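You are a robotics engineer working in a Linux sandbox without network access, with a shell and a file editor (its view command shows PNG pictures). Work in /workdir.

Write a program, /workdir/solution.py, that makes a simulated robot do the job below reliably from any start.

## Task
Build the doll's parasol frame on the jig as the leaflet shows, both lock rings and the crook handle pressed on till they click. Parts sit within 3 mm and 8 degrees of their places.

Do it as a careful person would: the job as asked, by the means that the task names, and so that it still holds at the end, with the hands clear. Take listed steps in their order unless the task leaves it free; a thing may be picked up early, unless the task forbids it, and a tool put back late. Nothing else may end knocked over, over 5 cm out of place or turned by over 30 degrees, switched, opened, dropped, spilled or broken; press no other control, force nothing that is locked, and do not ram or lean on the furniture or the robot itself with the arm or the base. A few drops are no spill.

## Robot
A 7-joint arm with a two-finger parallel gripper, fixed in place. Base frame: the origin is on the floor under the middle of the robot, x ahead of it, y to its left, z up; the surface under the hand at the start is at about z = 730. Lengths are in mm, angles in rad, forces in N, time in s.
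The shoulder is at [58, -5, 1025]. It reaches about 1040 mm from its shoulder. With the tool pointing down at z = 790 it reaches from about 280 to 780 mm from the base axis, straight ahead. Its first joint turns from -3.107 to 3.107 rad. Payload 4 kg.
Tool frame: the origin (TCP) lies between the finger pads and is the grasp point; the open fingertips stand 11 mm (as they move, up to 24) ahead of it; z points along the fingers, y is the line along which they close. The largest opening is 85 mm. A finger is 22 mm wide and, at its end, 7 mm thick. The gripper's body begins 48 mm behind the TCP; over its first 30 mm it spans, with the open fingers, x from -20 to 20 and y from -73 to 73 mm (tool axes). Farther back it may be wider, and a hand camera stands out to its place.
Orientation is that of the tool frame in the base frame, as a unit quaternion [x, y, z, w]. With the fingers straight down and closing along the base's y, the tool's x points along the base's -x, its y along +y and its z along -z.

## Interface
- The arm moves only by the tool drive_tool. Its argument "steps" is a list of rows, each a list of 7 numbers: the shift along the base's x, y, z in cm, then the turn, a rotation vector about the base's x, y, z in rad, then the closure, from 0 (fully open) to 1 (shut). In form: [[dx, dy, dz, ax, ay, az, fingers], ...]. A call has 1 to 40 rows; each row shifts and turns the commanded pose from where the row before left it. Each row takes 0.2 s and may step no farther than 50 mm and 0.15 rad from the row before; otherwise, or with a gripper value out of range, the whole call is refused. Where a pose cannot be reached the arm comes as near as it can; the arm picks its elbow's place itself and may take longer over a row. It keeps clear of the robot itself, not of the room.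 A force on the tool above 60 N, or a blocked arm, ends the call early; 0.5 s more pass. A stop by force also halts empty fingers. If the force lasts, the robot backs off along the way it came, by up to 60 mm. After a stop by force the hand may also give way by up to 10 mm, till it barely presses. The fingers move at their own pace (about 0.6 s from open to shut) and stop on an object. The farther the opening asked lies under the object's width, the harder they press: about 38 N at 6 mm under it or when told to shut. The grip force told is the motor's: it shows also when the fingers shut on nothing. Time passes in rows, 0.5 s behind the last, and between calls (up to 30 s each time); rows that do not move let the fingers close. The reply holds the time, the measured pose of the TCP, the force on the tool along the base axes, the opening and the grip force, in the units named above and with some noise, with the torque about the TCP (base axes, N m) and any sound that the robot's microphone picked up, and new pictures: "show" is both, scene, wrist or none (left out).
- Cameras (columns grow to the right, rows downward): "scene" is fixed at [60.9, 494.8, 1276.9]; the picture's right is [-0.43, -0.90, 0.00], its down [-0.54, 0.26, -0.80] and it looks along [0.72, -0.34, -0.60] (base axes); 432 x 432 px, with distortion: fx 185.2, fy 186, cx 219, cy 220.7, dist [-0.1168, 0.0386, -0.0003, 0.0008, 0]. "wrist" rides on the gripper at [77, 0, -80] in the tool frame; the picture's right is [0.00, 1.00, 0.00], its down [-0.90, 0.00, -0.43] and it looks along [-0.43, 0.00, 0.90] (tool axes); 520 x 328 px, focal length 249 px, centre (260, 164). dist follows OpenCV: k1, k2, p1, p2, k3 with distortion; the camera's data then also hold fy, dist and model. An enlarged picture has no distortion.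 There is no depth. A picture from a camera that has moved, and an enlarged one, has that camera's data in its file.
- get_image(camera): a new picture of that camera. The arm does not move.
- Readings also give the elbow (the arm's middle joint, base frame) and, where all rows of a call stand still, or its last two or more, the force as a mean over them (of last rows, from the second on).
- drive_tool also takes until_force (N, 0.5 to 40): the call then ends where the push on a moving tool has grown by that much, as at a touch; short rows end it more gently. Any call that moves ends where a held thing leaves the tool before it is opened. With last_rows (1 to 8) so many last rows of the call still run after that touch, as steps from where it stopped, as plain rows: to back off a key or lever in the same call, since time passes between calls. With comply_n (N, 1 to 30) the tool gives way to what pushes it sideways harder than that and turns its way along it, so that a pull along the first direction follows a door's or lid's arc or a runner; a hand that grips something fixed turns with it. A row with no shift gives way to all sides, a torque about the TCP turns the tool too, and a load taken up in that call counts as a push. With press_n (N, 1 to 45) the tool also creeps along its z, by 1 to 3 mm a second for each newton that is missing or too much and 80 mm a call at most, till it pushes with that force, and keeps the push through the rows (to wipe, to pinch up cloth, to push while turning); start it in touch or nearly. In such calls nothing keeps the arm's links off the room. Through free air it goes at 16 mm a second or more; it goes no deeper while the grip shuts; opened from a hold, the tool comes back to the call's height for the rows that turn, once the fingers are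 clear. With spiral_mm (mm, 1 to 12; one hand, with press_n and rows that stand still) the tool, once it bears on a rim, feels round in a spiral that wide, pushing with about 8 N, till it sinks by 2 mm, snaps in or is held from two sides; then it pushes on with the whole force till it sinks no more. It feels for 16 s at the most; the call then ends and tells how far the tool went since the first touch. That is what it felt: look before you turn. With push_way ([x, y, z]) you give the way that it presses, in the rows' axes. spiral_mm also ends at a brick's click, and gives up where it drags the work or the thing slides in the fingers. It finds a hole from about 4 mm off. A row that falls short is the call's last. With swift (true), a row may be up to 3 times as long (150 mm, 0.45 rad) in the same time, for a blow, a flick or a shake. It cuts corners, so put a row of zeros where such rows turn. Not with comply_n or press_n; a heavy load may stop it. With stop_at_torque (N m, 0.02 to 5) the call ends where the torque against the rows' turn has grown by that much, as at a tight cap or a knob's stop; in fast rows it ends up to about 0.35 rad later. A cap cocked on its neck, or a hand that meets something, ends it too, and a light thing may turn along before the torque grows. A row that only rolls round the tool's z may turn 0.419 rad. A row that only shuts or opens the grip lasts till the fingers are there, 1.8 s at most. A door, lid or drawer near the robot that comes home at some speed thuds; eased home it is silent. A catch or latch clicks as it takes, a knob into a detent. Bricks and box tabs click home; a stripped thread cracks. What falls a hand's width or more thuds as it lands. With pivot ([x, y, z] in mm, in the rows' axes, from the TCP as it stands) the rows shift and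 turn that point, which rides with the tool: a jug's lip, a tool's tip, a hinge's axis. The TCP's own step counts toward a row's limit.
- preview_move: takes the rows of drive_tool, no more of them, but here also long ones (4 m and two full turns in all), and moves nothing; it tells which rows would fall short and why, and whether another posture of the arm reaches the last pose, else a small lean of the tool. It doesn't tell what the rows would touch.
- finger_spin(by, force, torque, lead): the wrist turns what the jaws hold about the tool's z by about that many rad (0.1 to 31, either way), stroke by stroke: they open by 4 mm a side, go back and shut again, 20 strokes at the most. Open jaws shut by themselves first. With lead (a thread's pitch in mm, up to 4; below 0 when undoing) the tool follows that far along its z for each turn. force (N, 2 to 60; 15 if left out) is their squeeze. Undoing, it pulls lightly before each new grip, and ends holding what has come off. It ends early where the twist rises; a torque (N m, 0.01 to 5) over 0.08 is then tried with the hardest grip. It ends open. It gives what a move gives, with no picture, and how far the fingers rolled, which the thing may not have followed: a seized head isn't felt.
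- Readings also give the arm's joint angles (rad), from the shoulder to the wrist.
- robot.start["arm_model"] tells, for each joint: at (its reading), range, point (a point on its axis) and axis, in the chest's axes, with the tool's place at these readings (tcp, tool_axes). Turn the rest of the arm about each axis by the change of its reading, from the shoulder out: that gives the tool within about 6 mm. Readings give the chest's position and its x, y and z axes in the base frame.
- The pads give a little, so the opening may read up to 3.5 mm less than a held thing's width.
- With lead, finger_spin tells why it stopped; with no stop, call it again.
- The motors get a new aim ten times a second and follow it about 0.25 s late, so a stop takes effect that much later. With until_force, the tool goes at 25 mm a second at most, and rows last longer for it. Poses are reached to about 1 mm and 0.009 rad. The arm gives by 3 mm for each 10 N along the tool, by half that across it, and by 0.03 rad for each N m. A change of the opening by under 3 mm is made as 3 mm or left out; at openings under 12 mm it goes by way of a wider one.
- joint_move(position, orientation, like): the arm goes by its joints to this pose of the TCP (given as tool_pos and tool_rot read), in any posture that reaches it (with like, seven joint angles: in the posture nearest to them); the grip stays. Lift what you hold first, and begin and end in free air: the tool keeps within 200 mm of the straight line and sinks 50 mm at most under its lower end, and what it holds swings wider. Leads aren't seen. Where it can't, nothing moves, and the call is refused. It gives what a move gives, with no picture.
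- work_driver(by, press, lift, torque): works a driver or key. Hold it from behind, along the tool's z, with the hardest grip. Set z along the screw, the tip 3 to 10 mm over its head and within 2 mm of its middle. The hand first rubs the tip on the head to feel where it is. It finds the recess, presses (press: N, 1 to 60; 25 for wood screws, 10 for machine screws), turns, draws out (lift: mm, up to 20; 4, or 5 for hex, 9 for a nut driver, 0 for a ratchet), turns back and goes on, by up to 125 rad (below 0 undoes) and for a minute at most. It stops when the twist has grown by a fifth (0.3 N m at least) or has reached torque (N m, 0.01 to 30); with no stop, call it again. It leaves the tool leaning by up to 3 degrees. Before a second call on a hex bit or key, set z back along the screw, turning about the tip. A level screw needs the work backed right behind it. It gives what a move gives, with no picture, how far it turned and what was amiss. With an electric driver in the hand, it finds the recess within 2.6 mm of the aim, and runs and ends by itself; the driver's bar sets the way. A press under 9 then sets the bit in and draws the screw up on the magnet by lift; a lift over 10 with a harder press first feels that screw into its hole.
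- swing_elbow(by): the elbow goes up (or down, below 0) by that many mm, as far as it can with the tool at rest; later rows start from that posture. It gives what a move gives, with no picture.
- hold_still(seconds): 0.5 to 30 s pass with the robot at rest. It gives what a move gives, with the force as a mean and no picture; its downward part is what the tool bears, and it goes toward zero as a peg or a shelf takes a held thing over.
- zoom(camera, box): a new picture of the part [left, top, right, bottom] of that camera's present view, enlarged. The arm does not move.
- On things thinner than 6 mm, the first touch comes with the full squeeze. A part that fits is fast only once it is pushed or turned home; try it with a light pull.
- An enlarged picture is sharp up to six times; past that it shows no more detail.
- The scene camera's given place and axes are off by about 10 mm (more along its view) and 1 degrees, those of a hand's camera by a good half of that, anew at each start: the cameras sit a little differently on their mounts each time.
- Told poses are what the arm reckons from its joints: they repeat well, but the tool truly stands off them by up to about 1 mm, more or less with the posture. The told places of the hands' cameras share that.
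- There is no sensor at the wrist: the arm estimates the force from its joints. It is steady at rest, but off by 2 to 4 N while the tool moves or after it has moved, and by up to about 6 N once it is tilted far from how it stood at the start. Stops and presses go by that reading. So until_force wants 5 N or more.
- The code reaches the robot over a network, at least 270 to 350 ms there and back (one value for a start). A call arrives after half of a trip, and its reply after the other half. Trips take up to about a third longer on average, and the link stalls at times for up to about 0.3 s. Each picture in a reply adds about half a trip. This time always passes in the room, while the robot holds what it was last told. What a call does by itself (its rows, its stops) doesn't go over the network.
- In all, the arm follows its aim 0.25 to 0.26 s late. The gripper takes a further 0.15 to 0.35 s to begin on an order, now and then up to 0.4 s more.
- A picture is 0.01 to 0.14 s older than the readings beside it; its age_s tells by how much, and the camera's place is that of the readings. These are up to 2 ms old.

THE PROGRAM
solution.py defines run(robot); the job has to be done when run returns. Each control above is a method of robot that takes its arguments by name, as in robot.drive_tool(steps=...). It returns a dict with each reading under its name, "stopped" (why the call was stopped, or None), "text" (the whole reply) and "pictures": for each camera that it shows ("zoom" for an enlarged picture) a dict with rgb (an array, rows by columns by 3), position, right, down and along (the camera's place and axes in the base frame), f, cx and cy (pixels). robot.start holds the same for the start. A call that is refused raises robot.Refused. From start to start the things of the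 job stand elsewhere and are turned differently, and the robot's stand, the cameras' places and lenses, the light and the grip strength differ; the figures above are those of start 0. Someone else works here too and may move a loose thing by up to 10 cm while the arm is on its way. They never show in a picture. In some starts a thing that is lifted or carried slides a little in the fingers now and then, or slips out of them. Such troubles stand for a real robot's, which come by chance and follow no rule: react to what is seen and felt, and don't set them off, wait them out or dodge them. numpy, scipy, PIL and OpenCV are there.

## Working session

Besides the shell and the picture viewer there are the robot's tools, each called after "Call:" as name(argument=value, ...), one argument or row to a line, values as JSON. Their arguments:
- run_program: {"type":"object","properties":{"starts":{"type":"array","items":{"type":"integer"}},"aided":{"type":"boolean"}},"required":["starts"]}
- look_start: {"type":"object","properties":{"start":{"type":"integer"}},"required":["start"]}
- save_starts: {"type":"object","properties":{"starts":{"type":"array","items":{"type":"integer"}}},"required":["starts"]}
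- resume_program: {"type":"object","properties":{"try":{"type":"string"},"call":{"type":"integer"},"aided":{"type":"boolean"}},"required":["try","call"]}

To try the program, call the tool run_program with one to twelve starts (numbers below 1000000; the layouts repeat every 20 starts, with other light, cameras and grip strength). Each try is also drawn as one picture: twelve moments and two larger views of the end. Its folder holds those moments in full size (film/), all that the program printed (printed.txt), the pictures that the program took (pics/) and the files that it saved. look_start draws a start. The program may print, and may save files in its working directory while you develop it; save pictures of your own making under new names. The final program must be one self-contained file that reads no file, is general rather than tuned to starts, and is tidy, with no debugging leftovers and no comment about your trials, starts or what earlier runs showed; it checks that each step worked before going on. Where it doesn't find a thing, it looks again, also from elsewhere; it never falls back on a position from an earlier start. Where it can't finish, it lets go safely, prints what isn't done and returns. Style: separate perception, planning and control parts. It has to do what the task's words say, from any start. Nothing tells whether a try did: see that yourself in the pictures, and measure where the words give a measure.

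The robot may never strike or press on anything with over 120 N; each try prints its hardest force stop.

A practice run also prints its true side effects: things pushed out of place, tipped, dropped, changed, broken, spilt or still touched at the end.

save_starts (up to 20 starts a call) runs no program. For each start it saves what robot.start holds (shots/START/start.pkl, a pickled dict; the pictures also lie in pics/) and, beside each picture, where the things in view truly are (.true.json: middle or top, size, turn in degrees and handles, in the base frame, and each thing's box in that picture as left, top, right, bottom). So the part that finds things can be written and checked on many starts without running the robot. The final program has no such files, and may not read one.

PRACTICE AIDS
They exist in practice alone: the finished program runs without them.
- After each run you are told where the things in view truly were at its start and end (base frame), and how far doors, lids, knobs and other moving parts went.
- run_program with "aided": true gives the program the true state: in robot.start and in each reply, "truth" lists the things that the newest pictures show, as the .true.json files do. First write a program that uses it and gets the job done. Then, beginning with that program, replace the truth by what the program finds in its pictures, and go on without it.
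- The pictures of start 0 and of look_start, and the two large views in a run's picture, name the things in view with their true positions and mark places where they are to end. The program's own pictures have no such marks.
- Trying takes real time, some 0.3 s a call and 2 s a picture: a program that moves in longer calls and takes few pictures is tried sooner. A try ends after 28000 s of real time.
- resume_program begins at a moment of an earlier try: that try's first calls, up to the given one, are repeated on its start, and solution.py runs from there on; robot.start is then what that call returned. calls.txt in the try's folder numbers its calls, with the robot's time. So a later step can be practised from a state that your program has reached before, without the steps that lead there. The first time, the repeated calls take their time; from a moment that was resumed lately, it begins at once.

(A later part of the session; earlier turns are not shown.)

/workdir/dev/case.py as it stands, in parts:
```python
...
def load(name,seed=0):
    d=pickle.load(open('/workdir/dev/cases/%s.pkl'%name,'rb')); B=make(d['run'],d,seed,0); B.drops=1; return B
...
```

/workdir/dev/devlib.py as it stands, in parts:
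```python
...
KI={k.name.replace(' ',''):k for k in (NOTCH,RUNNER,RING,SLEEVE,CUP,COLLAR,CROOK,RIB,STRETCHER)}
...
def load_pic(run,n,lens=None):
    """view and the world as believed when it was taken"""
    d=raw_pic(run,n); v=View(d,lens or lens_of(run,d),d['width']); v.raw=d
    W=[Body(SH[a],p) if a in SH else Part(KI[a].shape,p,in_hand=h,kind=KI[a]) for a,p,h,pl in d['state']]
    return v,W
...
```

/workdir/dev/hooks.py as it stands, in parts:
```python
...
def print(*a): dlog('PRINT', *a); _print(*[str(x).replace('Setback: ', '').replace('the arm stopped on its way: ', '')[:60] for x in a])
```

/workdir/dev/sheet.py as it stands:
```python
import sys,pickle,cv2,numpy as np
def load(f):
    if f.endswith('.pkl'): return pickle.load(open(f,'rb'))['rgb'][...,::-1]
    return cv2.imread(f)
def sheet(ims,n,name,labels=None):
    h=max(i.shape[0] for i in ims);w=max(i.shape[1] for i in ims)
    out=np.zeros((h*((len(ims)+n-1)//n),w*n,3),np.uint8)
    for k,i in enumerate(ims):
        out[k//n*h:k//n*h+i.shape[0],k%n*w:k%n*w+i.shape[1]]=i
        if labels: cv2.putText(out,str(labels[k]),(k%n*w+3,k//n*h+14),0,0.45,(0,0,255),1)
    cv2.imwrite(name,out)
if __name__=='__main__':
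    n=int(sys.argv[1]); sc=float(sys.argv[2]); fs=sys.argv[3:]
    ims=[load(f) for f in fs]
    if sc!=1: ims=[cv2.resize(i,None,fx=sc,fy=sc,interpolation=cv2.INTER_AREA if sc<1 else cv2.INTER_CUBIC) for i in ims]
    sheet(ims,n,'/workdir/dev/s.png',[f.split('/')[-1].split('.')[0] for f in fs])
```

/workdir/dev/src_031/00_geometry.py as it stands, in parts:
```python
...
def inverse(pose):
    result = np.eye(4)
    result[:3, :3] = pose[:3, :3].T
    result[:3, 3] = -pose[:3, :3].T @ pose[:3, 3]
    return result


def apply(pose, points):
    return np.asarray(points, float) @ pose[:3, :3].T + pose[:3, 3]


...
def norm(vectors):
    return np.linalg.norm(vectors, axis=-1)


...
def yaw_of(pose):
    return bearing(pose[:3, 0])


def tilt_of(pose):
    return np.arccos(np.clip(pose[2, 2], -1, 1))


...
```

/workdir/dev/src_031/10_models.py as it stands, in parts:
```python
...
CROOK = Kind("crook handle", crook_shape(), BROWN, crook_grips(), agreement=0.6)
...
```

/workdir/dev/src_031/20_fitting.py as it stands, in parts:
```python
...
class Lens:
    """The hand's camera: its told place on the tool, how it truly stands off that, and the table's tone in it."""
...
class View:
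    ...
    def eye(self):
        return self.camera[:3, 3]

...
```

View /workdir/dev/s.png

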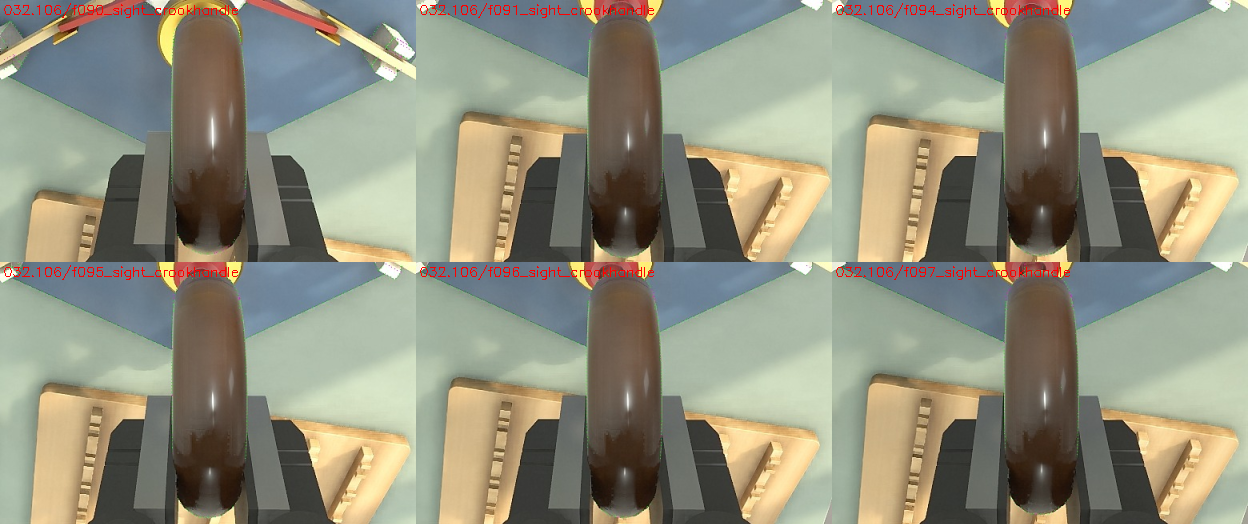

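```bash
cd /workdir && sed -n 66,78p src/10_models.py; sed -n '/^def side_grips/,/^def rod_grips/p' src/10_models.py | head -80; sed -n '/^class Grip/,/^def /p' src/10_models.py; sed -n '/^class Kind/,/^class Rod/p' src/10_models.py; cat dev/hooks.py
```

```text
    """Origin in the middle of the open underside."""
    cup = Shape().turned([(14.6, 0), (15, 0.4), (15, 9.3), (15, 11.75), (14.05, 13)], [(12.45, 0), (12.45, 10)])
    return cup.loop(circle(3.35, 13)).loop(circle(3.85, 10)).solid(np.vstack([circle(13.9, z, 12) for z in (10, 13)]), False)


def crook_shape():
    """Origin in the middle of the socket's mouth, the hook towards x."""
    sections = [shift(18, 0, 41) @ turn_y(angle) @ shift(-18) for angle in np.linspace(0, 3.45, 25)]
    crook = Shape().turned([(6.5, 0), (6.5, 16.6), (6.5, 41.1)]).bend(sections, 6.4)
    return crook.loop(apply(sections[-1], circle(6.4)))


def rod_shape(near, far, half_width, half_height, bevel):
def side_grips(width, z, leans, cost):
    """Grips across a round side at z that keep the pads off a floor on which that side lies."""
    grips = []
    for lean in np.array(leans) * DEG:
        depth = min((width / 2 - 0.9 - 11 * abs(np.cos(lean))) / np.sin(lean), 6)
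        grips.append(Grip(shift(z=z) @ tool_axes(0, lean) @ shift(z=depth - fingertip(width)), width, cost))
    return with_reversed(grips, 0.3)


def with_flipped(grips, height):
    """Adds the grips that take the part from its other end."""
    return grips + [grip.moved(shift(z=height) @ turn_x(np.pi), cost=1) for grip in grips]


def with_reversed(grips, cost):
    """Adds the same grips with the camera on the other side."""
    return grips + [grip.moved(after=turn_z(np.pi), cost=cost) for grip in grips]


def crook_grips():
    """Grips over the hook, and across the shaft from any side."""
    over = [pinch(13, lean * DEG, x, 33, abs(lean) / 30) for lean, x in ((0, 15), (15, 9), (-15, -7), (30, 3), (-30, -3))]
    over += [over[0].moved(shift(18, 0, 41) @ turn_y(angle * DEG) @ shift(-18, 0, -41), cost=4) for angle in (-90, -45, 45, 90)]
    slanting = [pinch(13, lean * DEG, 22 * np.cos(lean * DEG) - 5.6, 2, 2) for lean in (45, 52)]
    across = with_reversed(slanting, 0.3) + side_grips(13, 13, (70, 90, 110), 4)
    return with_reversed(over, -0.3) + [grip.moved(turn_z(spin)) for grip in across for spin in np.arange(0, 360, 15) * DEG]


# Colours are ranges of brightness, hue (degrees, from yellow towards red) and chroma; see View.tint.
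TABLE_TOP = ((-0.5, 0.25), (-53, -32), (0.12, 0.19))
WOOD = ((-1.0, 0.3), (28, 38), (0.33, 0.48))
BAMBOO = ((-0.9, 0.5), (15, 23), (0.32, 0.6))
BLUE = ((-0.8, 0.0), (-143, -127), (0.2, 0.35))
WHITE = ((0.2, 0.8), (-180, 180), (0, 0.07))
BLACK = ((-2.5, -0.7), (-180, 180), (0, 0.12))
GREEN = ((-1.7, -0.4), (-64, -44), (0.35, 0.85))
GOLD = ((-1.2, 0.5), (5, 18), (0.7, 1.8))
RED = ((-1.3, 0.0), (68, 96), (0.6, 1.4))
BROWN = ((-1.4, -0.45), (39, 60), (0.3, 0.7))


@dataclass(eq=False)
class Kind:
    """A kind of part. It looks the same after each of so many turns (0: after any), and perhaps flipped over.
    A view of it agrees with its model by `agreement` at least; see judge."""
    name: str
    shape: Shape
    colour: tuple
    grips: list
    turns: int = 1
    flip_height: float = None
    agreement: float = 0.68

    def twins(self):
        """The poses in which the part looks the same."""
        count = self.turns or 24
        flips = [np.eye(4)] + ([] if self.flip_height is None else [shift(z=self.flip_height) @ turn_x(np.pi)])
        return [flip @ turn_z(2 * np.pi * k / count) for flip in flips for k in range(count)]

    def with_twins(self, poses):
        return [pose @ twin for pose in poses for twin in self.twins[::1 if self.turns else 2]]

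    def middle(self):
        return (self.shape.corners.min(0) + self.shape.corners.max(0)) / 2

    def radius(self):
        return norm(self.shape.corners - self.middle).max()

    def paint(self):
        """The part's colours, each with points that show it and with its weight."""
        return [(self.colour, np.array([corners.mean(0) for _, corners in self.shape.solids]), 1.0)]

    @property
    def marks(self):
        """The points to look at."""
        return self.middle[None]
class Grip:
    """The tool's pose in a part's frame. A part that is gripped askew may settle into another grip.
    Within `sink` of this pose the fingertips may touch what the part lies on; they are sent so much deeper."""
    pose: np.ndarray
    width: float
    cost: float
    play: float = 12.0
    settled: "Grip" = None
    sink: float = 0.0

    @property
    def opening(self):
        return max(self.width + self.play, 12.5)

    def moved(self, before=np.eye(4), after=np.eye(4), cost=0.0):
        return replace(self, pose=before @ self.pose @ after, cost=self.cost + cost,
                       settled=self.settled and self.settled.moved(before, after))


def pinch(width, lean, x, z, cost, play=12.0):
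class Kind:
    """A kind of part. It looks the same after each of so many turns (0: after any), and perhaps flipped over.
    A view of it agrees with its model by `agreement` at least; see judge."""
    name: str
    shape: Shape
    colour: tuple
    grips: list
    turns: int = 1
    flip_height: float = None
    agreement: float = 0.68

    def twins(self):
        """The poses in which the part looks the same."""
        count = self.turns or 24
        flips = [np.eye(4)] + ([] if self.flip_height is None else [shift(z=self.flip_height) @ turn_x(np.pi)])
        return [flip @ turn_z(2 * np.pi * k / count) for flip in flips for k in range(count)]

    def with_twins(self, poses):
        return [pose @ twin for pose in poses for twin in self.twins[::1 if self.turns else 2]]

    def middle(self):
        return (self.shape.corners.min(0) + self.shape.corners.max(0)) / 2

    def radius(self):
        return norm(self.shape.corners - self.middle).max()

    def paint(self):
        """The part's colours, each with points that show it and with its weight."""
        return [(self.colour, np.array([corners.mean(0) for _, corners in self.shape.solids]), 1.0)]

    @property
    def marks(self):
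        """The points to look at."""
        return self.middle[None]

    def grips_at(self, pose):
        return self.grips

    def resting(self, pose):
        """The part turned as in the pose, with its middle over the origin and its lowest point at z = 0."""
        pose = shift(*-apply(pose, self.middle)) @ pose
        return raised(pose, -apply(pose, self.shape.corners)[:, 2].min())

    def lies(self):
        """The distinct ways in which the part may lie or lean."""
        ups, symmetries = [], np.array(self.twins)[:, :3, :3]
        for tilt, spin in itertools.product(np.arange(0, 181, 15) * DEG, np.arange(0, 360, 15) * DEG):
            up = np.sin(tilt) * heading(spin) + np.cos(tilt) * UP
            if all((symmetries @ up @ other).max() < np.cos(9 * DEG) for other in ups):
                ups.append(up)
        return [pose for pose in (self.resting(swing(up, UP)) for up in ups) if apply(pose, self.middle)[2] < 35]


@dataclass(eq=False)
class Rod(Kind):


# ---------------- dev hooks ----------------
import pickle, time, re, sys
np.set_printoptions(precision=2, suppress=True, linewidth=200)
_log = open('log.txt', 'a', buffering=1)
def dlog(*a): _log.write(' '.join(map(str, a)) + '\n')
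def D6(a, b): return twist_between(a, b) * [1, 1, 1, 57.3, 57.3, 57.3]
class Spy:
    def __init__(s, robot): s._r = robot; s.n = 0; s.t = 0; s.truth = None
    def __getattr__(s, name):
        f = getattr(s._r, name)
        if name in ('start', 'Refused'): return f
        def g(**kw):
            r = f(**kw); s.n += 1
            s.truth = r.get('truth')
            if 'tool_pos' in r:
                known = ('time', 'tool_pos', 'tool_rot', 'force', 'moment', 'width', 'gripper_force', 'joint angles', 'elbow', 'chest', 'stopped in')
                extra = [l for l in r['text'].split('\n') if l and not l.startswith(known) and not l.startswith(('truth', 'joints allow', 'mean force'))]
                st = kw.get('steps'); s.t = r['time']
                top = ' up%.0f' % (10 * np.cumsum(np.array(st)[:, 2]).max()) if st else ''
                dlog('  #%d %.1fs %s%s%s %s pos %s F %s w %.1f %s %s' % (s.n, r['time'], name, len(st) if st else '', top, {k: v for k, v in kw.items() if k not in ('steps', 'position', 'orientation', 'like')} or '', np.array(r['tool_pos']), np.array(r['force']), r['width'], (r['stopped'] or '').split(';')[0], ' | '.join(extra)[:200]))
            return r
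        return g
_fit = fit; _nfit = [0]
def _name(b):
    if getattr(b, 'kind', None): return b.kind.name.replace(' ', '')
    return {id(f.shape): f.name.replace(' ', '') for f in [*FIXTURES, *KIT]}.get(id(b.shape), 'body')
def _draw(v, bodies, others):
    im = (255 * (v.rgb[..., ::-1] / 255.) ** 0.75).astype(np.uint8).copy()
    for b in bodies:
        pts, px, n = v.edge_samples(b, [*bodies, *others], 4)
        if not len(pts): continue
        w, s = v.steps(px, n, 3); ok = (s * np.exp(-0.5 * w ** 2)).max(1) > 0.3
        for p, o in zip(np.round(px).astype(int), ok): im[p[1], p[0]] = (0, 255, 0) if o else (255, 0, 255)
    return im
def _save(views, bodies, others, caller):
    for k, v in enumerate(views):
        cv2.imwrite('f%03d%s_%s_%s.jpg' % (_nfit[0], 'abcdefghijklmnop'[k] if len(views) > 1 else '', caller, _name(bodies[0])), _draw(v, bodies, [o for o in others if o not in bodies]), [1, 92])
def fit(views, bodies, others=(), *a, **kw):
    caller = sys._getframe(1).f_code.co_name
    before = [b.pose for b in bodies]; out = _fit(views, bodies, others, *a, **kw)
    if caller in ('best_fit', 'judge', 'follow_in_hand'): return out
    _nfit[0] += 1
    dlog('fit%d %s' % (_nfit[0], caller), *['%s %.2f d %s' % (_name(b), b.score, D6(p, b.pose)) for b, p in zip(bodies, before)])
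    if caller == 'sight': dlog('    in hand off grip', D6(inverse(BUILDER[0].grip.pose), bodies[0].pose))
    if kw.get('lens_slack') is not None: dlog('  lens', D6(np.eye(4), views[0].lens.pose), 'told', D6(NOMINAL_MOUNT, views[0].lens.told))
    _save(views, bodies, others, caller)
    return out
_judge = judge; _trials = []
def judge(part, views, others, reach):
    caller = sys._getframe(1).f_code.co_name; before = part.pose
    w = _judge(part, views, others, reach)
    if caller in ('best_trial', 'follow_up'): _trials.append((w, part)); return w
    if caller == 'shows': caller = sys._getframe(2).f_code.co_name
    _nfit[0] += 1
    dlog('fit%d %s %s worth %.2f edge %.2f d %s' % (_nfit[0], caller, _name(part), w, part.score, D6(before, part.pose)))
    if caller != 'review' or w < 0.7: _save(views, [part], others, caller)
    return w
_locate = locate
def locate(kind, views, place, others):
    _trials.clear(); t = time.process_time(); p = _locate(kind, views, place, others); _nfit[0] += 1
    _trials.sort(key=lambda t: -t[0]); b = p or _trials[0][1]
    dlog('fit%d locate %s %s mid %s up %s cpu %.1f |' % (_nfit[0], kind.name, 'FOUND' if p else 'none', b.middle, b.pose[2, :3], time.process_time() - t), *['%.2f/%.2f/%.0f%s' % (w, t.score, apart(kind, t.pose, b.pose), '*' * (t is p)) for w, t in _trials[:6]])
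    _save(views, [b], others, 'locate')
    return p
_follow_up = follow_up
def follow_up(part, view, others):
    _trials.clear(); before = part.pose; ok = _follow_up(part, view, others); _nfit[0] += 1
    dlog('fit%d take %s %s d %s |' % (_nfit[0], _name(part), ok, D6(before, part.pose)), *['%.2f' % w for w, t in _trials])
    _save([view], [part], others, 'take')
    return ok
_polish = polish
def polish(part, views, others):
    _trials.clear(); t = time.process_time(); p = _polish(part, views, others); _nfit[0] += 1
    _trials.sort(key=lambda t: -t[0]); b = p or _trials[0][1]
    dlog('fit%d polish %s %s mid %s up %s moved %.0f cpu %.1f |' % (_nfit[0], part.kind.name, 'FOUND' if p else 'none', b.middle, b.pose[2, :3], apart(b.kind, b.pose, part.pose), time.process_time() - t), *['%.2f/%.2f' % (w, t.score) for w, t in _trials[:1]], 'rival', *['%.2f/%.0f' % (w, apart(b.kind, t.pose, b.pose)) for w, t in _trials if apart(b.kind, t.pose, b.pose) > 3][:2])
    _save(views, [b], others, 'polish')
    return p
_best_fit = best_fit
def best_fit(views, body, poses, others, reach):
    caller = sys._getframe(1).f_code.co_name
    T = _best_fit(views, body, poses, others, reach)
    dlog('  best %s %s %.2f d %s |' % (caller, _name(body), body.score, D6(poses[len(poses) // 2 if len(poses) > 9 else 0], body.pose)), *['%.2f' % t.score for t in T[:6]])
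    return T
_picture = Arm.picture; _npic = [0]
def _pic(self, *a, **kw):
    aim = self.aim; v = _picture(self, *a, **kw); _npic[0] += 1
    dlog('  pic%d #%d zoom %.1f view-aim %s q %s' % (_npic[0], self.robot.n, v.focal / 249.1, v.tool[:3, 3] - aim[:3, 3], self.joints))
    B = BUILDER[0]; done = {id(p): LEAFLET_STEPS.index(s) for s, p in B.done.items()}
    state = [(_name(b), b.pose, b.in_hand, done.get(id(b))) for b in [*B.fixtures.values(), *B.parts]]
    cam = v.tool @ v.mount; L = self.lens
    pickle.dump(dict(png=cv2.imencode('.png', v.rgb)[1], f=v.focal, cx=v.centre[0], cy=v.centre[1], position=cam[:3, 3], right=cam[:3, 0], down=cam[:3, 1], along=cam[:3, 2], width=self.opening, lens=(L.pose, np.median(L.told_places, 0), L.table_tone), state=state, call=self.robot.n, truth=self.robot.truth, grip=B.grip and (B.grip.pose, B.grip.width, B.grip.play), asked=self.asked_opening), open('v%03d.pkl' % _npic[0], 'wb'))
    return v
Arm.picture = _pic
BUILDER = [None]
_init = Builder.__init__
def _binit(self, arm):
    BUILDER[0] = self; arm.robot = Spy(arm.robot); _init(self, arm)
Builder.__init__ = _binit
def _wrap(cls, name, describe):
    f = getattr(cls, name)
    def g(self, *a, **kw):
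        t = time.process_time(); d = describe(self, *a, **kw)
        if d is not None: dlog('>> %s %s' % (name, d))
        try: r = f(self, *a, **kw)
        except Exception as e:
            if not hasattr(e, 'told'): e.told = dlog('!! %s: %s' % (name, e if isinstance(e, (Setback, Impasse)) else __import__('traceback').format_exc()))
            raise
        if name in ('lower', 'press'): dlog('<< %s ended %.1f %s' % (name, r, self.arm.clicked))
        if name == 'advance' and d: dlog('<< advance cpu %.1f' % (time.process_time() - t))
        return r
    setattr(cls, name, g)
def _grip(g): return 'w %.1f at %s z %s cost %.1f%s' % (g.width, g.pose[:3, 3].round(), g.pose[:3, 2], g.cost, ' askew' * bool(g.settled))
_wrap(Builder, 'advance', lambda s: '========== %d %s' % (LEAFLET_STEPS.index(s.left[0]), s.left[0].kind.name) if s.left else None)
_wrap(Builder, 'take', lambda s, p, w, **k: '%s at %s up %s %s waycost %.1f%s' % (p.kind.name, p.middle.round(), p.pose[2, :3], _grip(w.grip), w.cost, ' EXIT %s' % w.exit[1].round() if len(w.exit) > 1 else ''))
for _n in ('set_down', 'recover', 'overview', 'inspect', 'let_go', 'track_jig', 'recheck', 'drag', 'turn_over'): _wrap(Builder, _n, lambda s, *a, **k: '')
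for _n in ('lower', 'press', 'put'): _wrap(Builder, _n, lambda s, *a, **k: None)
_wrap(Builder, 'release', lambda s, t, p: 'at %s up %s tool z %s' % (p[:3, 3].round(), p[2, :3], t[:3, 2]))
_wrap(Builder, 'identify', lambda s, k, p: '%s %s' % (k.name, p.round().tolist()))
_wrap(Builder, 'forget', lambda s, p: '%s %s' % (p.kind.name, p.middle.round()))
_print = print
def print(*a): dlog('PRINT', *a); _print(*[str(x).replace('Setback: ', '').replace('the arm stopped on its way: ', '')[:60] for x in a])
```

```bash
cd /workdir && cat src/45_handling.py; cat dev/devlib.py
```

```text
# ======================================================================================
# Planning: grips, the ways to and from the parts' places, and viewpoints
# ======================================================================================

HOVER, LIFT_OFF = 38.0, 3.0
STEEPEST = 62 * DEG
PAD_ROOM, BULK_ROOM = 0.6, 3.0


@dataclass
class Way:
    """How the hand takes or leaves a part that has this pose: its path down, the posture that it needs,
    and the shifts by which it gets the part out."""
    grip: Grip
    pose: np.ndarray
    path: list
    joints: np.ndarray
    cost: float
    exit: tuple = ()


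def easiest_posture(tool, joints):
    """What it costs to hold the tool at this pose, coming from these joints, and the posture for it."""
    options = postures(tool) if tool[2, 2] < -np.cos(STEEPEST) else []
    if not len(options):
        return UNUSABLE, joints
    costs = strain(options, *forward(options)) + 0.2 * np.abs(options - joints).max(1)
    return costs.min(), options[costs.argmin()]


def crowding(obstacles, path, opening):
    """What it costs to pass this near to the things around."""
    pads, bulk = hand_bodies(opening)
    poses = along(path, 6)[::-1]
    if obstacles.room_on(poses, [pads], 2, PAD_ROOM) < PAD_ROOM:
        return UNUSABLE
    room = obstacles.room_on(poses, [bulk], 14, BULK_ROOM)
    return UNUSABLE if room < BULK_ROOM else ((14 - room) / 8) ** 2


def cheapest(ways, extra_cost):
    """The best usable way; extra_cost is slow, and is asked only about ways that may still win."""
    best = None
    for way in sorted(ways, key=lambda way: way.cost):
        if way.cost >= (UNUSABLE if best is None else best.cost - 0.3):
            break
        way.cost += extra_cost(way)
        if way.cost < (UNUSABLE if best is None else best.cost):
            best = way
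    return best


def approach(tool):
    """The path down to a grip, along the pads' faces."""
    across = tool[:3, 1]
    return [shift(*(HOVER * unit(UP - across * across[2]))) @ tool, tool]


def ways_at(poses, grip, joints, path_to):
    for pose in poses:
        tool = pose @ grip.pose
        cost, posture = easiest_posture(tool, joints)
        if cost < UNUSABLE:
            yield Way(grip, pose, path_to(tool), posture, cost + 6 * tool[2, 1] ** 2)


def way_to_leave(poses, height, grip, others, joints):
    """The best way to lower a part, held with this grip, from that height into one of the poses."""
    def extra_cost(way):
        opened = crowding(others, approach(way.path[1]), grip.opening)
        if opened >= UNUSABLE or work_strain(way.path) >= UNUSABLE:
            return UNUSABLE
        return max(opened, crowding(others, way.path, grip.width))

    return cheapest(ways_at(poses, grip, joints, lambda tool: [raised(tool, height), tool]), extra_cost)


def shifted(pose, shifts):
    return [pose] + [shift(*step) @ pose for step in shifts]


def snag(part, obstacles, shifts):
    """How much deeper than at first a part gets into other things as it goes by these shifts."""
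    itself = [Body(part.shape, np.eye(4))]
    start = raised(part.pose, LIFT_OFF)
    return max(obstacles.room_on([start], itself, 0) - obstacles.room_on(along(shifted(start, shifts), 4), itself, 0), 0)


def exits(part, obstacles):
    """The ways out for a part, with their costs: straight up or, if something lies over it, after a slide."""
    ways = [(snag(part, obstacles, [80 * UP]), 0, (HOVER * UP,))]
    if ways[0][0] > 0.7:
        slides = [length * heading(angle) for length in (8, 18, 32, 50) for angle in np.arange(0, 360, 30) * DEG]
        slides += [side * length * part.pose[:3, 0] for length in (15, 35, 60) for side in (1, -1) if side * part.pose[2, 0] > -0.1]
        ways += [(snag(part, obstacles, [slide, slide + 80 * UP]), 1 + norm(slide) / 25,
                  (LIFT_OFF * UP, LIFT_OFF * UP + slide, HOVER * UP + slide)) for slide in slides]
    return sorted(((3 * depth + cost, shifts) for depth, cost, shifts in ways), key=lambda way: way[0])[:6]


class Pickup:
    """The ways to take a part from among the other things, worked out as they are needed."""

    def __init__(self, part, others, joints, play=12.0):
        self.part, self.itself, self.others, self.joints = part, Obstacles([part]), Obstacles(others), joints
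        grips = [replace(grip, play=min(grip.play, play)) for grip in part.kind.grips_at(part.pose)]
        self.grips = sorted(grips, key=lambda grip: grip.cost)
        self.exits = exits(part, self.others)
        self.way_with = functools.cache(self._way_with)

    def _way_with(self, grip):
        def extra_cost(way):
            path = approach(raised(way.path[1], grip.sink))
            opened = crowding(self.others, path, grip.opening)
            if opened >= UNUSABLE or crowding(self.itself, way.path, grip.opening) >= UNUSABLE:
                return UNUSABLE
            for cost, way.exit in self.exits:
                shut = crowding(self.others, shifted(path[1], way.exit)[::-1], grip.width)
                if shut < UNUSABLE and cost < self.exits[0][0] + 3:
                    return max(opened, shut) + cost - self.exits[0][0] + UNUSABLE * (work_strain(way.path) >= UNUSABLE)
            return UNUSABLE

        kind, pose = self.part.kind, self.part.pose
        level = pose if kind.turns else pose @ turn_z(bearing(pose[2]))
        poses = [pose] if isinstance(kind, Rod) else [level @ twin for twin in kind.twins]
        return cheapest(ways_at(poses, grip, self.joints, approach), extra_cost)

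    def way_to(self, poses, height, suits=None):
        """The way to take the part, with a grip that suits, so that it can be lowered into one of the poses."""
        best, least, misses = None, UNUSABLE, 0
        levels = np.unique(np.round([pose[2] for pose in poses], 3).reshape(-1, 4), axis=0)
        for grip in filter(suits, self.grips):
            if grip.cost > least - 0.7 or misses > 40:
                break
            slants, pads = levels @ grip.pose[:, 2], apply(grip.pose, pads_shape(round(grip.opening)).corners)
            lowest = (pads @ levels[:, :3].T + levels[:, 3]).min(0)
            if not np.any((slants < -np.cos(STEEPEST)) & (lowest > TABLE_Z + PAD_ROOM)):
                continue
            take = self.way_with(grip)
            leave = take and way_to_leave(poses, height, grip, self.others, take.joints)
            misses += take is not None and leave is None and len(poses) > 2
            if leave and grip.cost + take.cost + leave.cost < least:
                best, least = take, grip.cost + take.cost + leave.cost
        return best


def roomier(part, obstacles, chart):
    """The level shifts, with their costs, by which a part can slide to where taller things leave it more room."""
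    points = apply(part.pose, skin(part.shape))
    tall = KDTree(obstacles.points[obstacles.points[:, 2] > points[:, 2].min() + 3, :2])

    def cramp(step):
        middle = part.middle + step
        return (np.sqrt(np.mean(np.maximum(40 - tall.query((points + step)[:, :2])[0], 0) ** 2)) / 2 + norm(step) / 40
                + max(90 - chart.inland(middle[None])[0], 0) / 8 + max(abs(norm((middle - SHOULDER)[:2]) - 490) - 150, 0) / 12)

    steps = [length * heading(angle) for length in (14, 28, 45, 70) for angle in np.arange(0, 360, 15) * DEG]
    return list(itertools.islice(((cramp(step), step) for step in sorted(steps, key=cramp) if snag(part, obstacles, [step]) < 0.7), 8))


def plan_drag(part, others, joints, chart):
    """How the shut fingertips, pressed on a part, can drag it to where it has more room. The way's pose is where it ends."""
    obstacles, itself, points = Obstacles(others), Obstacles([part]), apply(part.pose, skin(part.shape))
    tops = [point for point, near in zip(points, KDTree(points[:, :2]).query_ball_point(points[:, :2], 12))
            if point[2] > points[near, 2].max() - 0.5]
    steps, ways = roomier(part, obstacles, chart), []
    for top, side, lean, aside in itertools.product(tops[::len(tops) // 8 + 1], np.arange(0, 360, 30) * DEG, (0, 25), (0, 4, -4)):
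        tool = shift(*top) @ tool_axes(side, lean * DEG) @ shift(-10 * np.sign(lean), aside, -fingertip(0))
        cost, posture = easiest_posture(tool, joints)
        if cost < UNUSABLE and crowding(obstacles, [raised(tool, -1)], 0) + crowding(itself, [raised(tool, 3)], 0) < UNUSABLE:
            cost += lean / 12 + abs(aside) / 4 + norm((top - part.middle)[:2]) / 30
            ways += [Way(None, shift(*step) @ part.pose, [raised(tool, HOVER), tool, shift(*step) @ tool], posture, cost + cramp)
                     for cramp, step in steps]

    def extra_cost(way):
        return crowding(obstacles, [*way.path, raised(way.path[-1], HOVER)], 0) + UNUSABLE * (work_strain(way.path) >= UNUSABLE)

    return cheapest(ways, extra_cost)


def free_places(chart, things, radius, half_length=0.0):
    """Sets of level poses, one for each yaw, that leave room on the bare table round a stretch of their x axes.
    They are well within reach and away from the table's edges; the first set is the best."""
    bare, places = chart.table.copy(), chart.places.reshape(-1, 2)
    for body in things:
        bare &= ~chart.footprint(apply(body.pose, body.shape.corners))
    rooms = cv2.distanceTransform(bare, cv2.DIST_L2, 5) * chart.cell
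    places = places[(rooms.ravel() > radius) & (norm(places - SHOULDER[:2]) < 720)]
    remote = np.maximum(norm(places - SHOULDER[:2]) - 520, 0) + 3 * np.maximum(100 - chart.inland(places), 0)
    sets = [[], [], []]
    for yaw in np.arange(0, 360, 30) * DEG:
        room = np.min([chart.read(rooms, places + x * heading(yaw)[:2]) for x in np.linspace(-half_length, half_length, 7)], 0)
        cost = remote + 3 * np.maximum(radius + 40 - room, 0) + UNUSABLE * (room < radius)
        for poses in sets:
            if cost.min(initial=UNUSABLE) < UNUSABLE:
                poses.append(level_pose([*places[cost.argmin()], TABLE_Z], yaw))
                cost[norm(places - poses[-1][:2, 3]) < 70] = UNUSABLE
    return list(filter(None, sets))


def overhangs(rod, slabs, things):
    """Poses in which a rod lies across a slab's edge with its plain end jutting out, rolled just so far that it
    falls upright when let go. Fingers that hold that end by the rod's top and bottom have room beside the slab."""
    poses, obstacles = [], Obstacles(things)
    bed = Shape().box((-8, rod.tip + 4), (-8, 8), (2, 25))
    for fixture, body in slabs:
        for start, end in zip(fixture.patch, np.roll(fixture.patch, -1, 0)):
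            for point in np.linspace(start, end, int(norm(end - start) / 10))[2:-2]:
                place = body.pose @ level_pose(point + fixture.level * UP, bearing(end - start) - np.pi / 2) @ shift(25 - rod.tip)
                if 300 < norm(apply(place, rod.middle)[:2] - SHOULDER[:2]) < 660 and obstacles.room(bed, place, 2) > 1:
                    poses += [place @ shift(rod.middle[0]) @ rod.resting(turn_x(roll * DEG)) for roll in (40, -40)]
    return poses


def resting_places(kind, chart, fixtures, things):
    """Sets of poses in which a part may be set down for a new grip, the more useful ones first.
    Each comes with a test of the grips that suit it, if not all do."""
    free = free_places(chart, things, 35, kind.radius) if isinstance(kind, Rod) else free_places(chart, things, kind.radius + 25)

    def on_table(attitudes, height=0.0):
        """A part that lies is easiest to set upright when its top points at the robot."""
        for places in free:
            poses = [raised(place, height) @ kind.resting(attitude) for place in places for attitude in attitudes]
            facing = [pose for pose in poses if pose[:2, 2] @ unit((SHOULDER - pose[:3, 3])[:2]) > 0.8]
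            yield from ((some, None) for some in (facing, poses) if some)

    if isinstance(kind, Rod):
        obstacles = Obstacles([thing for thing in things if isinstance(thing, Part)])
        lanes = [fixtures[RACK].pose @ place for held, place in RACK.holds if held is kind]
        lanes = [lane for lane in lanes if obstacles.room(kind.shape, lane, 5) > 4]
        for lane in sorted(lanes, key=lambda lane: norm(lane[:2, 3] - SHOULDER[:2]))[:3]:
            yield [lane], lambda grip: grip.settled is None
        yield from on_table([np.eye(4)], 2.0)
        slabs = [(fixture, fixtures[fixture]) for fixture in (BOARD, RACK)]
        yield overhangs(kind, slabs, things), lambda grip: grip.pose[0, 3] > kind.tip - 25
        yield from on_table([turn_x(roll * DEG) for roll in (90, -90, 135, -135)], 3.0)
    elif kind is CROOK:
        for height in (0.0, 6.0):
            yield from on_table([turn_x(np.pi / 2), turn_x(-np.pi / 2)], height)
        yield from on_table([turn_x(roll * DEG) @ turn_z(spin * DEG) for roll in (90, -90) for spin in (50, -50)], 4.0)
    else:
        safe_tilt = 0.6 * np.arctan2(kind.shape.corners[:, 0].max(), kind.middle[2])
        for tilt, height in ((0, 0.0), (0, 6.0), (safe_tilt, 5.0), (np.pi / 2, 0.0)):
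            yield from on_table([turn_y(-tilt), turn_x(tilt)][:1 + (kind.turns > 0 and tilt > 0)], height)


def viewpoint(point, distance, side, elevation):
    """The tool's pose that shows the point from that side, a little above the fingers."""
    eye = point + distance * (heading(side) * np.cos(elevation) + UP * np.sin(elevation))
    axes = tool_axes(side, 76 * DEG - elevation)
    return shift(*(eye - apply(axes, NOMINAL_MOUNT[:3, 3]))) @ axes


def plan_view(point, distance, elevation, obstacles, joints, carried, side=None, avoid=()):
    """A free viewpoint that the arm gets to easily: near the given side, and away from the sides to avoid."""
    ways = []
    for azimuth, slant, farther in itertools.product(np.arange(0, 360, 15) * DEG, (0, 15, -15), (1, 1.25, 1.6)):
        tool = viewpoint(point, farther * distance, azimuth, elevation + slant * DEG)
        cost = abs(slant) / 15 + 12 * (farther - 1) + sum(6 * max(0, 1 - abs(wrap(azimuth - other)) / 1.5) for other in avoid)
        ways.append(Way(None, tool, [tool], joints, cost + (0 if side is None else 4 * wrap(azimuth - side) ** 2)))

    def extra_cost(way):
        cost, eye = easiest_posture(way.pose, joints)[0], apply(way.pose, NOMINAL_MOUNT[:3, 3])
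        if cost >= UNUSABLE or obstacles.room_on(way.path, carried, 21, 20) < 20:
            return UNUSABLE
        sight = point + np.linspace(0.2, 1, 25)[:, None] * (eye - point)
        return cost + 1.5 * any(body.shape.clearance(apply(inverse(body.pose), sight), 15).min() < 12 for body in obstacles.bodies)

    best = cheapest(ways, extra_cost)
    return best and best.pose
import sys,glob,pickle,json,os,time
sys.path.insert(0,'/workdir/dev')
from sheet import sheet
for _f in sorted(glob.glob('/workdir/src/*.py')):
    exec(compile(open(_f).read(),_f,'exec'),globals())
np.set_printoptions(precision=2,suppress=True,linewidth=170)
def overlay(v,bodies,others=(),scale=1,spacing=4,gamma=0.75,crop=None):
    im=(255*(v.rgb[...,::-1]/255.)**gamma).astype(np.uint8)
    im=cv2.resize(im,None,fx=scale,fy=scale,interpolation=cv2.INTER_CUBIC); allpx=[]
    for b in bodies:
        pts,px,n=v.edge_samples(b,[*bodies,*others],spacing)
        if not len(pts): continue
        allpx.append(px)
        w,s=v.steps(px,n,3); ok=(s*np.exp(-0.5*w**2)).max(1)>0.3
        for p,o in zip(px,ok):
            q=np.round((p+0.5)*scale-0.5).astype(int)
            im[max(q[1],0):q[1]+1+(scale>1),max(q[0],0):q[0]+1+(scale>1)]=(0,255,0) if o else (255,0,255)
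    if crop and allpx:
        c=(np.vstack(allpx).min(0)+np.vstack(allpx).max(0))/2*scale; h=np.array(crop)//2
        c=np.clip(c,h,np.maximum(np.array(im.shape[1::-1])-h,h)).astype(int); im=im[c[1]-h[1]:c[1]+h[1],c[0]-h[0]:c[0]+h[0]]
    return im
SH={f.name:f.shape for f in FIXTURES}
KI={k.name.replace(' ',''):k for k in (NOTCH,RUNNER,RING,SLEEVE,CUP,COLLAR,CROOK,RIB,STRETCHER)}
def raw_pic(run,n):
    d=pickle.load(open(glob.glob('/workdir/runs/%s/v%03d.pkl'%(run,n))[0],'rb')); d['rgb']=cv2.imdecode(d['png'],1); return d
_TONE={}
def lens_of(run,d):
    L=Lens()
    if 'lens' in d: L.pose,L.told_places,L.table_tone=d['lens'][0],[d['lens'][1]],d['lens'][2]
    else: L.pose,L.told_places=inverse(NOMINAL_MOUNT)@d['mount'],[np.zeros(6)]
    if L.table_tone is None:
        if run not in _TONE:
            L.balance([View(raw_pic(run,k),L,85) for k in range(1,8) if glob.glob('/workdir/runs/%s/v%03d.pkl'%(run,k))]); _TONE[run]=L.table_tone
        L.table_tone=_TONE[run]
    return L
def load_pic(run,n,lens=None):
    """view and the world as believed when it was taken"""
    d=raw_pic(run,n); v=View(d,lens or lens_of(run,d),d['width']); v.raw=d
    W=[Body(SH[a],p) if a in SH else Part(KI[a].shape,p,in_hand=h,kind=KI[a]) for a,p,h,pl in d['state']]
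    return v,W
def D6(a,b): return twist_between(a,b)*[1,1,1,57.3,57.3,57.3]
```

```bash
cd /workdir && cat > dev/t1.py <<'E'
from devlib import *
import re
runs=sys.argv[1:]
for run in sorted(sum([glob.glob('/workdir/runs/%s*'%a) for a in runs],[])):
    r=run.split('/')[-1]
    F=sorted(glob.glob(run+'/v*.pkl'))
    prev=None
    for n in range(max(1,len(F)-50),len(F)+1):
        d=pickle.load(open(run+'/v%03d.pkl'%n,'rb'))
        held=[(a,p) for a,p,h,pl in d['state'] if h and a=='crookhandle']
        if not held: continue
        v,W=load_pic(r,n)
        T=[t for t in (d['truth'] or []) if 'crook' in t['name']]
        if not T: continue
        t=T[0]; P=v.tool@inverse(d['grip'][0])
        c=apply(P,CROOK.middle)
        R=v.tool[:3,:3]
        print(r,n,'call',d['call'],'true-believed centre in tool',(np.array(t['centre'])-c)@R,'true tilt',t['tilt'],'bel %.1f'%np.degrees(tilt_of(P)),'yaw',t['yaw'],'bel %.1f'%np.degrees(yaw_of(P)),'grip',d['grip'][0][:3,3].round(1))
print(t)
E
cd dev && python3 t1.py 032 027_start3
```

```text
032_start106 87 call 352 true-believed centre in tool [ 0.4  -0.76 -1.29] true tilt 1 bel 0.0 yaw -89.0 bel -90.0 grip [ 4.   0.  57.7]
032_start106 88 call 354 true-believed centre in tool [-2.55 -0.66 -1.22] true tilt 10 bel 0.4 yaw -90.0 bel -90.5 grip [ 6.7  0.  60.3]
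032_start106 91 call 363 true-believed centre in tool [-2.18 -0.31 -0.94] true tilt 10 bel 0.6 yaw -90.0 bel -90.2 grip [ 6.7  0.  60.3]
032_start106 92 call 368 true-believed centre in tool [-2.45 -0.63 -1.5 ] true tilt 10 bel 1.1 yaw -90.0 bel -90.6 grip [ 6.7  0.  60.3]
032_start106 93 call 373 true-believed centre in tool [-1.76 -0.09 -0.97] true tilt 10 bel 0.7 yaw -90.0 bel -90.1 grip [ 6.7  0.  60.3]
032_start106 94 call 384 true-believed centre in tool [-2.59 -0.41 -0.14] true tilt 15 bel 0.2 yaw -90.0 bel -90.0 grip [ 6.7  0.  60.3]
032_start106 102 call 421 true-believed centre in tool [ 1.1   0.6  -2.99] true tilt 0 bel 0.2 yaw -89.0 bel -89.8 grip [ 4.   0.  57.7]
032_start114 113 call 412 true-believed centre in tool [-0.86  1.3   0.66] true tilt 89 bel 90.0 yaw -119.0 bel -119.8 grip [ 0.  21.4  5.2]
032_start114 118 call 431 true-believed centre in tool [ 0.59 -0.62 -3.15] true tilt 2 bel 0.2 yaw 30.0 bel 29.8 grip [-0.  20.6 25.9]
032_start114 119 call 434 true-believed centre in tool [-0.07 -0.23 -2.3 ] true tilt 3 bel 0.9 yaw 21.0 bel 20.9 grip [-0.  20.6 25.9]
032_start114 120 call 436 true-believed centre in tool [ 0.32 -0.66 -3.24] true tilt 2 bel 0.2 yaw 28.0 bel 27.5 grip [-0.  20.6 25.9]
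032_start114 123 call 445 true-believed centre in tool [ 0.85  0.33 -3.4 ] true tilt 0 bel 0.3 yaw -151.0 bel -151.5 grip [-0.  20.6 25.9]
032_start115 85 call 337 true-believed centre in tool [-0.73 -1.24 -0.98] true tilt 0 bel 0.1 yaw -45.0 bel -45.0 grip [ 4.   0.  57.7]
{'name': 'crook handle', 'centre': [354.0, 427.0, 984.0], 'size': [53.0, 14.0, 66.0], 'yaw': -45.0, 'tilt': 0, 'foot_top_z': [951.0, 1018.0]}
```

```bash
cd /workdir && cat > dev/t1.py <<'E'
from devlib import *
import re
runs=sys.argv[1:]
NM={'notch':'notch','runner':'runner','lockring':'ring','sleeve':'sleeve','tipcup':'cup','collar':'collar','crookhandle':'handle','rib':'rib','stretcher':'stretcher'}
import collections
S=collections.defaultdict(list)
for run in sorted(sum([glob.glob('/workdir/runs/%s*'%a) for a in runs],[])):
    r=run.split('/')[-1]
    F=sorted(glob.glob(run+'/v*.pkl')); was=False
    for n in range(1,len(F)+1):
        d=pickle.load(open(run+'/v%03d.pkl'%n,'rb'))
        held=[(a,p) for a,p,h,pl in d['state'] if h]
        first=bool(held) and not was; was=bool(held)
        if not first or not d.get('grip'): continue
        a=held[0][0]; K=KI[a]
        cam=np.eye(4); cam[:3,:3]=np.c_[d['right'],d['down'],d['along']]; cam[:3,3]=d['position']
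        L=Lens(); L.pose,L.told_places=d['lens'][0],[d['lens'][1]]
        tool=cam@inverse(L.told)
        P=tool@inverse(d['grip'][0]); c=apply(P,K.middle)
        T=[t for t in (d['truth'] or []) if t['name'].endswith(NM[a]) and norm(np.array(t['centre'])-c)<40]
        if not T: S[a].append(None); continue
        t=min(T,key=lambda t:norm(np.array(t['centre'])-c))
        e=(np.array(t['centre'])-c)@tool[:3,:3]; bt=np.degrees(tilt_of(P)); dt=min(abs(t['tilt']-bt),abs(180-t['tilt']-bt))
        S[a].append((*e,dt))
        if norm(e)>3.2 or dt>3.5: print(r,n,a,'err tool',e.round(1),'world',(np.array(t['centre'])-c).round(1),'tilt',t['tilt'],'bel %.0f'%bt,'grip',d['grip'][0][:3,3].round(1))
for a,v in S.items():
    w=np.array([x for x in v if x]); print(a,len(v),len(w),np.median(w,0) if len(w) else '',w.std(0) if len(w) else '')
E
cd dev && python3 t1.py 026 027 032
```

```text
026_start12 92 stretcher err tool [-2.8 -1.5 -0.9] world [2.2 2.2 1.3] tilt 32 bel 28 grip [37.9  0.  20. ]
026_start14 39 rib err tool [-1.2  1.2  4. ] world [ 0.9  0.8 -4.1] tilt 2 bel 0 grip [94.6  0.  18.5]
026_start18 36 rib err tool [-2.8  0.1  2.7] world [ 0.1 -1.5 -3.6] tilt 4 bel 0 grip [90.   0.  19.1]
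026_start19 36 rib err tool [-1.8 -0.5  2.8] world [-0.5 -0.6 -3.3] tilt 2 bel 0 grip [90.   0.  19.1]
026_start19 84 lockring err tool [ 0.5 -0.1  0.7] world [ 0.1 -0.  -0.9] tilt 4 bel 0 grip [ 2.9  0.  25. ]
027_start10 76 sleeve err tool [ 2.5  0.5 -0.3] world [-1.4 -1.5 -1.5] tilt 5 bel 0 grip [17.6  0.  29.2]
027_start3 39 rib err tool [-1.2  0.5  1.3] world [ 0.5  0.6 -1.7] tilt 4 bel 0 grip [90.   0.  23.1]
032_start106 102 crookhandle err tool [ 1.1  0.6 -3. ] world [0.6 1.1 3. ] tilt 0 bel 0 grip [ 4.   0.  57.7]
032_start114 37 rib err tool [-1.7 -0.9  5.2] world [-0.9 -0.6 -5.5] tilt 7 bel 0 grip [94.6  0.  18.5]
032_start114 118 crookhandle err tool [ 0.6 -0.6 -3.2] world [-2.   2.2  1.5] tilt 2 bel 0 grip [-0.  20.6 25.9]
notch 24 24 [0.68 0.16 0.1  0.23] [0.87 0.83 0.66 0.29]
rib 149 149 [0.15 0.01 0.37 0.51] [0.94 0.76 0.87 0.77]
lockring 47 20 [0.48 0.3  0.57 0.84] [0.48 0.64 0.67 0.72]
sleeve 22 22 [-0.   -0.13  1.17  0.36] [0.71 0.74 0.74 0.93]
runner 22 22 [ 0.54 -0.23  0.11  0.28] [0.64 0.63 0.64 0.26]
stretcher 132 128 [-0.19 -0.03  0.21  0.12] [0.8  0.69 0.63 0.47]
tipcup 23 23 [-0.05  0.13  0.69  0.32] [0.83 0.7  0.63 0.57]
collar 22 22 [-0.46  0.05  1.02  0.4 ] [0.89 0.68 0.45 0.37]
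crookhandle 25 9 [ 0.18 -0.16 -1.9   0.33] [0.76 0.79 1.11 0.55]
```

```bash
cd /workdir && sed -n '/^def pinch/,/^def side_grips/p' src/10_models.py; for f in runs/02[5-7]_*/log.txt runs/032*/log.txt; do awk -v r=$(basename $(dirname $f)) '/>> take crook/{sub(/.*w 13.0 at/,""); s=r" "$0} /best follow_in_hand crook/{s=s" | "$4 $6 $7 $8 $9 $10 $11 $12} /<< lower ended/{if(s!=""){print s, " -> " $4; s=""}}' $f; done | cut -c1-200
```

```text
def pinch(width, lean, x, z, cost, play=12.0):
    """The grip, closing along y, that has the pads' lowest corners at x and z."""
    pose = shift(x, 0, z) @ tool_axes(0, lean) @ shift(-11 if lean >= 0 else 11, 0, -fingertip(width))
    return Grip(pose, width, cost, play)


def round_grips(width, floor, top, cost=0.0):
    """Grips across a round side that reaches from floor to top; leaning ones let the stick pass the hand."""
    grips = []
    central = ((0, 11), (15, 6), (25, 2), (32, 1), (38, 1), (44, 1), (45, 3), (45, 8))
    for lean, x in (*central, (0, 18), (0, 4), (10, 15), (22, 14)):
        covered = top - floor - x * np.tan(lean * DEG)
        if covered > 3:
            grips.append(pinch(width, lean * DEG, x, floor, cost + 6 / covered + (lean / 40) ** 2 + 3 * ((lean, x) not in central)))
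    return grips


def side_grips(width, z, leans, cost):
025_start11  [ 4.  0. 58.] z [ 0. -0. -1.] cost -0.3 waycost 0.6 | 0.62[-0.79-0.29-0.7-0.150.191.1]  -> 0.5
025_start4  [ 4.  0. 58.] z [ 0. -0. -1.] cost -0.3 waycost 0.6 | 0.70[-0.2-0.470.160.390.540.64]|  -> 0.3
025_start5  [ 4.  0. 58.] z [ 0. -0. -1.] cost -0.3 waycost 0.4 | 0.66[0.53-0.18-0.040.57-0.190.66]  -> 0.3
025_start6  [ 4.  0. 58.] z [ 0. -0. -1.] cost -0.3 waycost 0.6 | 0.65[-0.250.16-0.05-0.19-0.13-0.08]|  -> 11.4
 | 0.66[0.41-0.150.010.42-0.690.88]  -> 0.4
025_start9  [ 4.  0. 58.] z [ 0. -0. -1.] cost -0.3 waycost 0.5 | 0.71[-4.930.158.5-0.170.3.6] | 0.69[-1.270.33.15-0.41-0.6-0.48]|  -> 21.8
 | 0.72[-6.02-0.682.170.2710.55-2.35]| | 0.67[-1.760.272.830.19-1.222.54]|  -> 0.3
026_start12  [ 4.  0. 58.] z [ 0. -0. -1.] cost -0.3 waycost 0.9 | 0.58[0.61-0.38-0.750.3-0.791.26]  -> 11.3
 | 0.57[0.-0.150.17-0.48-0.42-0.97]  -> 0.7
026_start13  [ 4.  0. 58.] z [ 0. -0. -1.] cost -0.3 waycost 0.7 | 0.65[-0.220.12-0.390.630.081.72]|  -> 0.3
026_start14  [ 4.  0. 58.] z [ 0. -0. -1.] cost -0.3 waycost 0.3 | 0.58[-0.090.04-0.30.990.32.35]| | 0.55[0.020.01-0.03-0.240.08-0.46]  -> 0.5
026_start16  [ 4.  0. 58.] z [ 0. -0. -1.] cost -0.3 waycost 1.0 | 0.64[-0.520.35-0.040.540.431.43]|  -> -0.0
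026_start19  [ 4.  0. 58.] z [ 0. -0. -1.] cost -0.3 waycost 0.7 | 0.60[-0.480.010.030.780.161.39]|  -> 0.4
027_start0  [ 4.  0. 58.] z [ 0. -0. -1.] cost -0.3 waycost 0.7 | 0.62[0.67-0.020.01-0.210.-1.09]  -> 0.1
027_start10  [ 4.  0. 58.] z [ 0. -0. -1.] cost -0.3 waycost 0.7 | 0.64[0.290.37-0.080.52-0.250.57]  -> -0.0
027_start12  [ 4.  0. 58.] z [ 0. -0. -1.] cost -0.3 waycost 0.8 | 0.62[1.1-0.21-0.60.33-0.660.51]  -> 0.4
027_start18  [ 4.  0. 58.] z [ 0. -0. -1.] cost -0.3 waycost 0.4 | 0.68[-0.2-0.31-0.39-0.26-0.170.58]|  -> 0.5
027_start3  [ 4.  0. 58.] z [ 0. -0. -1.] cost 0.0 waycost 0.7 | 0.81[8.540.2-2.010.05-10.230.48] | 0.75[-8.050.722.540.649.15-0.71]|  -> 13.4
 | 0.72[-6.690.631.870.547.56-0.88]|  -> 13.7
 | 0.76[-8.180.572.720.499.57-0.85]| | 0.80[7.18-0.02-1.28-0.13-8.070.21]  -> 0.1
027_start7  [-3.  0. 60.] z [ 0.26 -0.   -0.97] cost 0.2 waycost 0.4 | 0.63[-0.37-0.050.11-0.2-0.06-0.7]  -> -0.7
032_start101  [-3.  0. 60.] z [ 0.26 -0.   -0.97] cost 0.2 waycost 0.6 | 0.66[-2.660.193.74-0.03-2.31-4.72]| | 0.65[-0.540.040.92-0.06-0.48-0.45]|  -> 5.9
 | 0.67[-0.47-0.14-1.02-0.261.910.99]|  -> 2.8
032_start102  [ 4.  0. 58.] z [ 0. -0. -1.] cost -0.3 waycost 0.3 | 0.63[-0.750.250.441.260.492.36]|  -> 0.0
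032_start104  [ 4.  0. 58.] z [ 0. -0. -1.] cost -0.3 waycost 0.7 | 0.62[-0.480.17-0.050.820.991.98]|  -> -0.1
032_start105  [ 4.  0. 58.] z [ 0. -0. -1.] cost -0.3 waycost 0.7 | 0.66[-0.23-0.10.320.690.361.07]|  -> -0.2
032_start106  [ 4.  0. 58.] z [ 0. -0. -1.] cost 0.0 waycost 0.5 | 0.80[8.45-0.02-2.83-0.01-10.530.24] | 0.74[0.83-0.17-1.190.16-2.990.27]  -> 12.6
 | 0.75[2.7-0.38-1.33-0.01-4.640.27]  -> 4.5
 | 0.77[-5.13-0.052.620.276.90.21]|  -> 12.2
 | 0.75[0.92-0.29-1.30.09-2.670.17]  -> -0.8
 | 0.76[-8.45-0.372.970.110.750.22]|  -> -1.4
032_start106  [ 4.  0. 58.] z [ 0. -0. -1.] cost -0.3 waycost 0.6 | 0.63[-0.840.551.150.610.031.13]|  -> 0.5
032_start109  [ 4.  0. 58.] z [ 0. -0. -1.] cost -0.3 waycost 0.2 | 0.64[0.890.02-0.920.49-0.331.37]  -> -0.0
032_start111  [ 4.  0. 58.] z [ 0. -0. -1.] cost -0.3 waycost 0.4 | 0.66[0.2-0.170.250.430.331.21]  -> 11.5
 | 0.65[0.27-0.20.160.370.020.85]  -> 11.1
 | 0.61[0.43-0.060.161.03-0.271.95] | 0.64[0.39-0.190.30.59-0.461.26] | 0.62[0.44-0.180.190.74-0.171.41]  -> 11.8
 | 0.64[0.38-0.190.240.69-0.151.46]  -> -0.0
032_start113  [-5. 20. 26.] z [ 0.2  -0.76 -0.62] cost 2.3 waycost 0.5 | 0.59[0.14-0.09-0.521.24-0.125.23] | 0.62[0.16-0.12-0.491.18-0.175.33]  -> 0.5
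032_start114  [ 15. -15.   5.] z [-0.66  0.66  0.34] cost 4.0 waycost 0.4 | 0.71[0.070.6-0.530.520.772.16]  -> -0.5
032_start114  [ 0. 21.  5.] z [-0.   -0.94  0.34] cost 4.0 waycost 0.5 | 0.64[-0.272.16-3.661.90.055.46]|  -> 3.5
032_start114  [-0. 21. 26.] z [ 0.   -0.79 -0.62] cost 2.0 waycost 0.6 | 0.76[0.01-4.40.66-4.99-0.371.6 | 0.75[-0.13-4.320.75-5.22-0.2-0.12]| | 0.76[-0.08-4.830.72-5.43-0.171.72]|  -> 15.1
 | 0.70[-0.250.610.981.14-0.011.57]|  -> 1.4
032_start115  [ 4.  0. 58.] z [ 0. -0. -1.] cost -0.3 waycost 0.7 | 0.56[-0.52-0.11-0.25-0.420.29-0.13]|  -> 0.1
032_start117  [ 4.  0. 58.] z [ 0. -0. -1.] cost 0.0 waycost 0.4 | 0.74[-1.37-0.170.870.21.420.9]  -> 0.3
```

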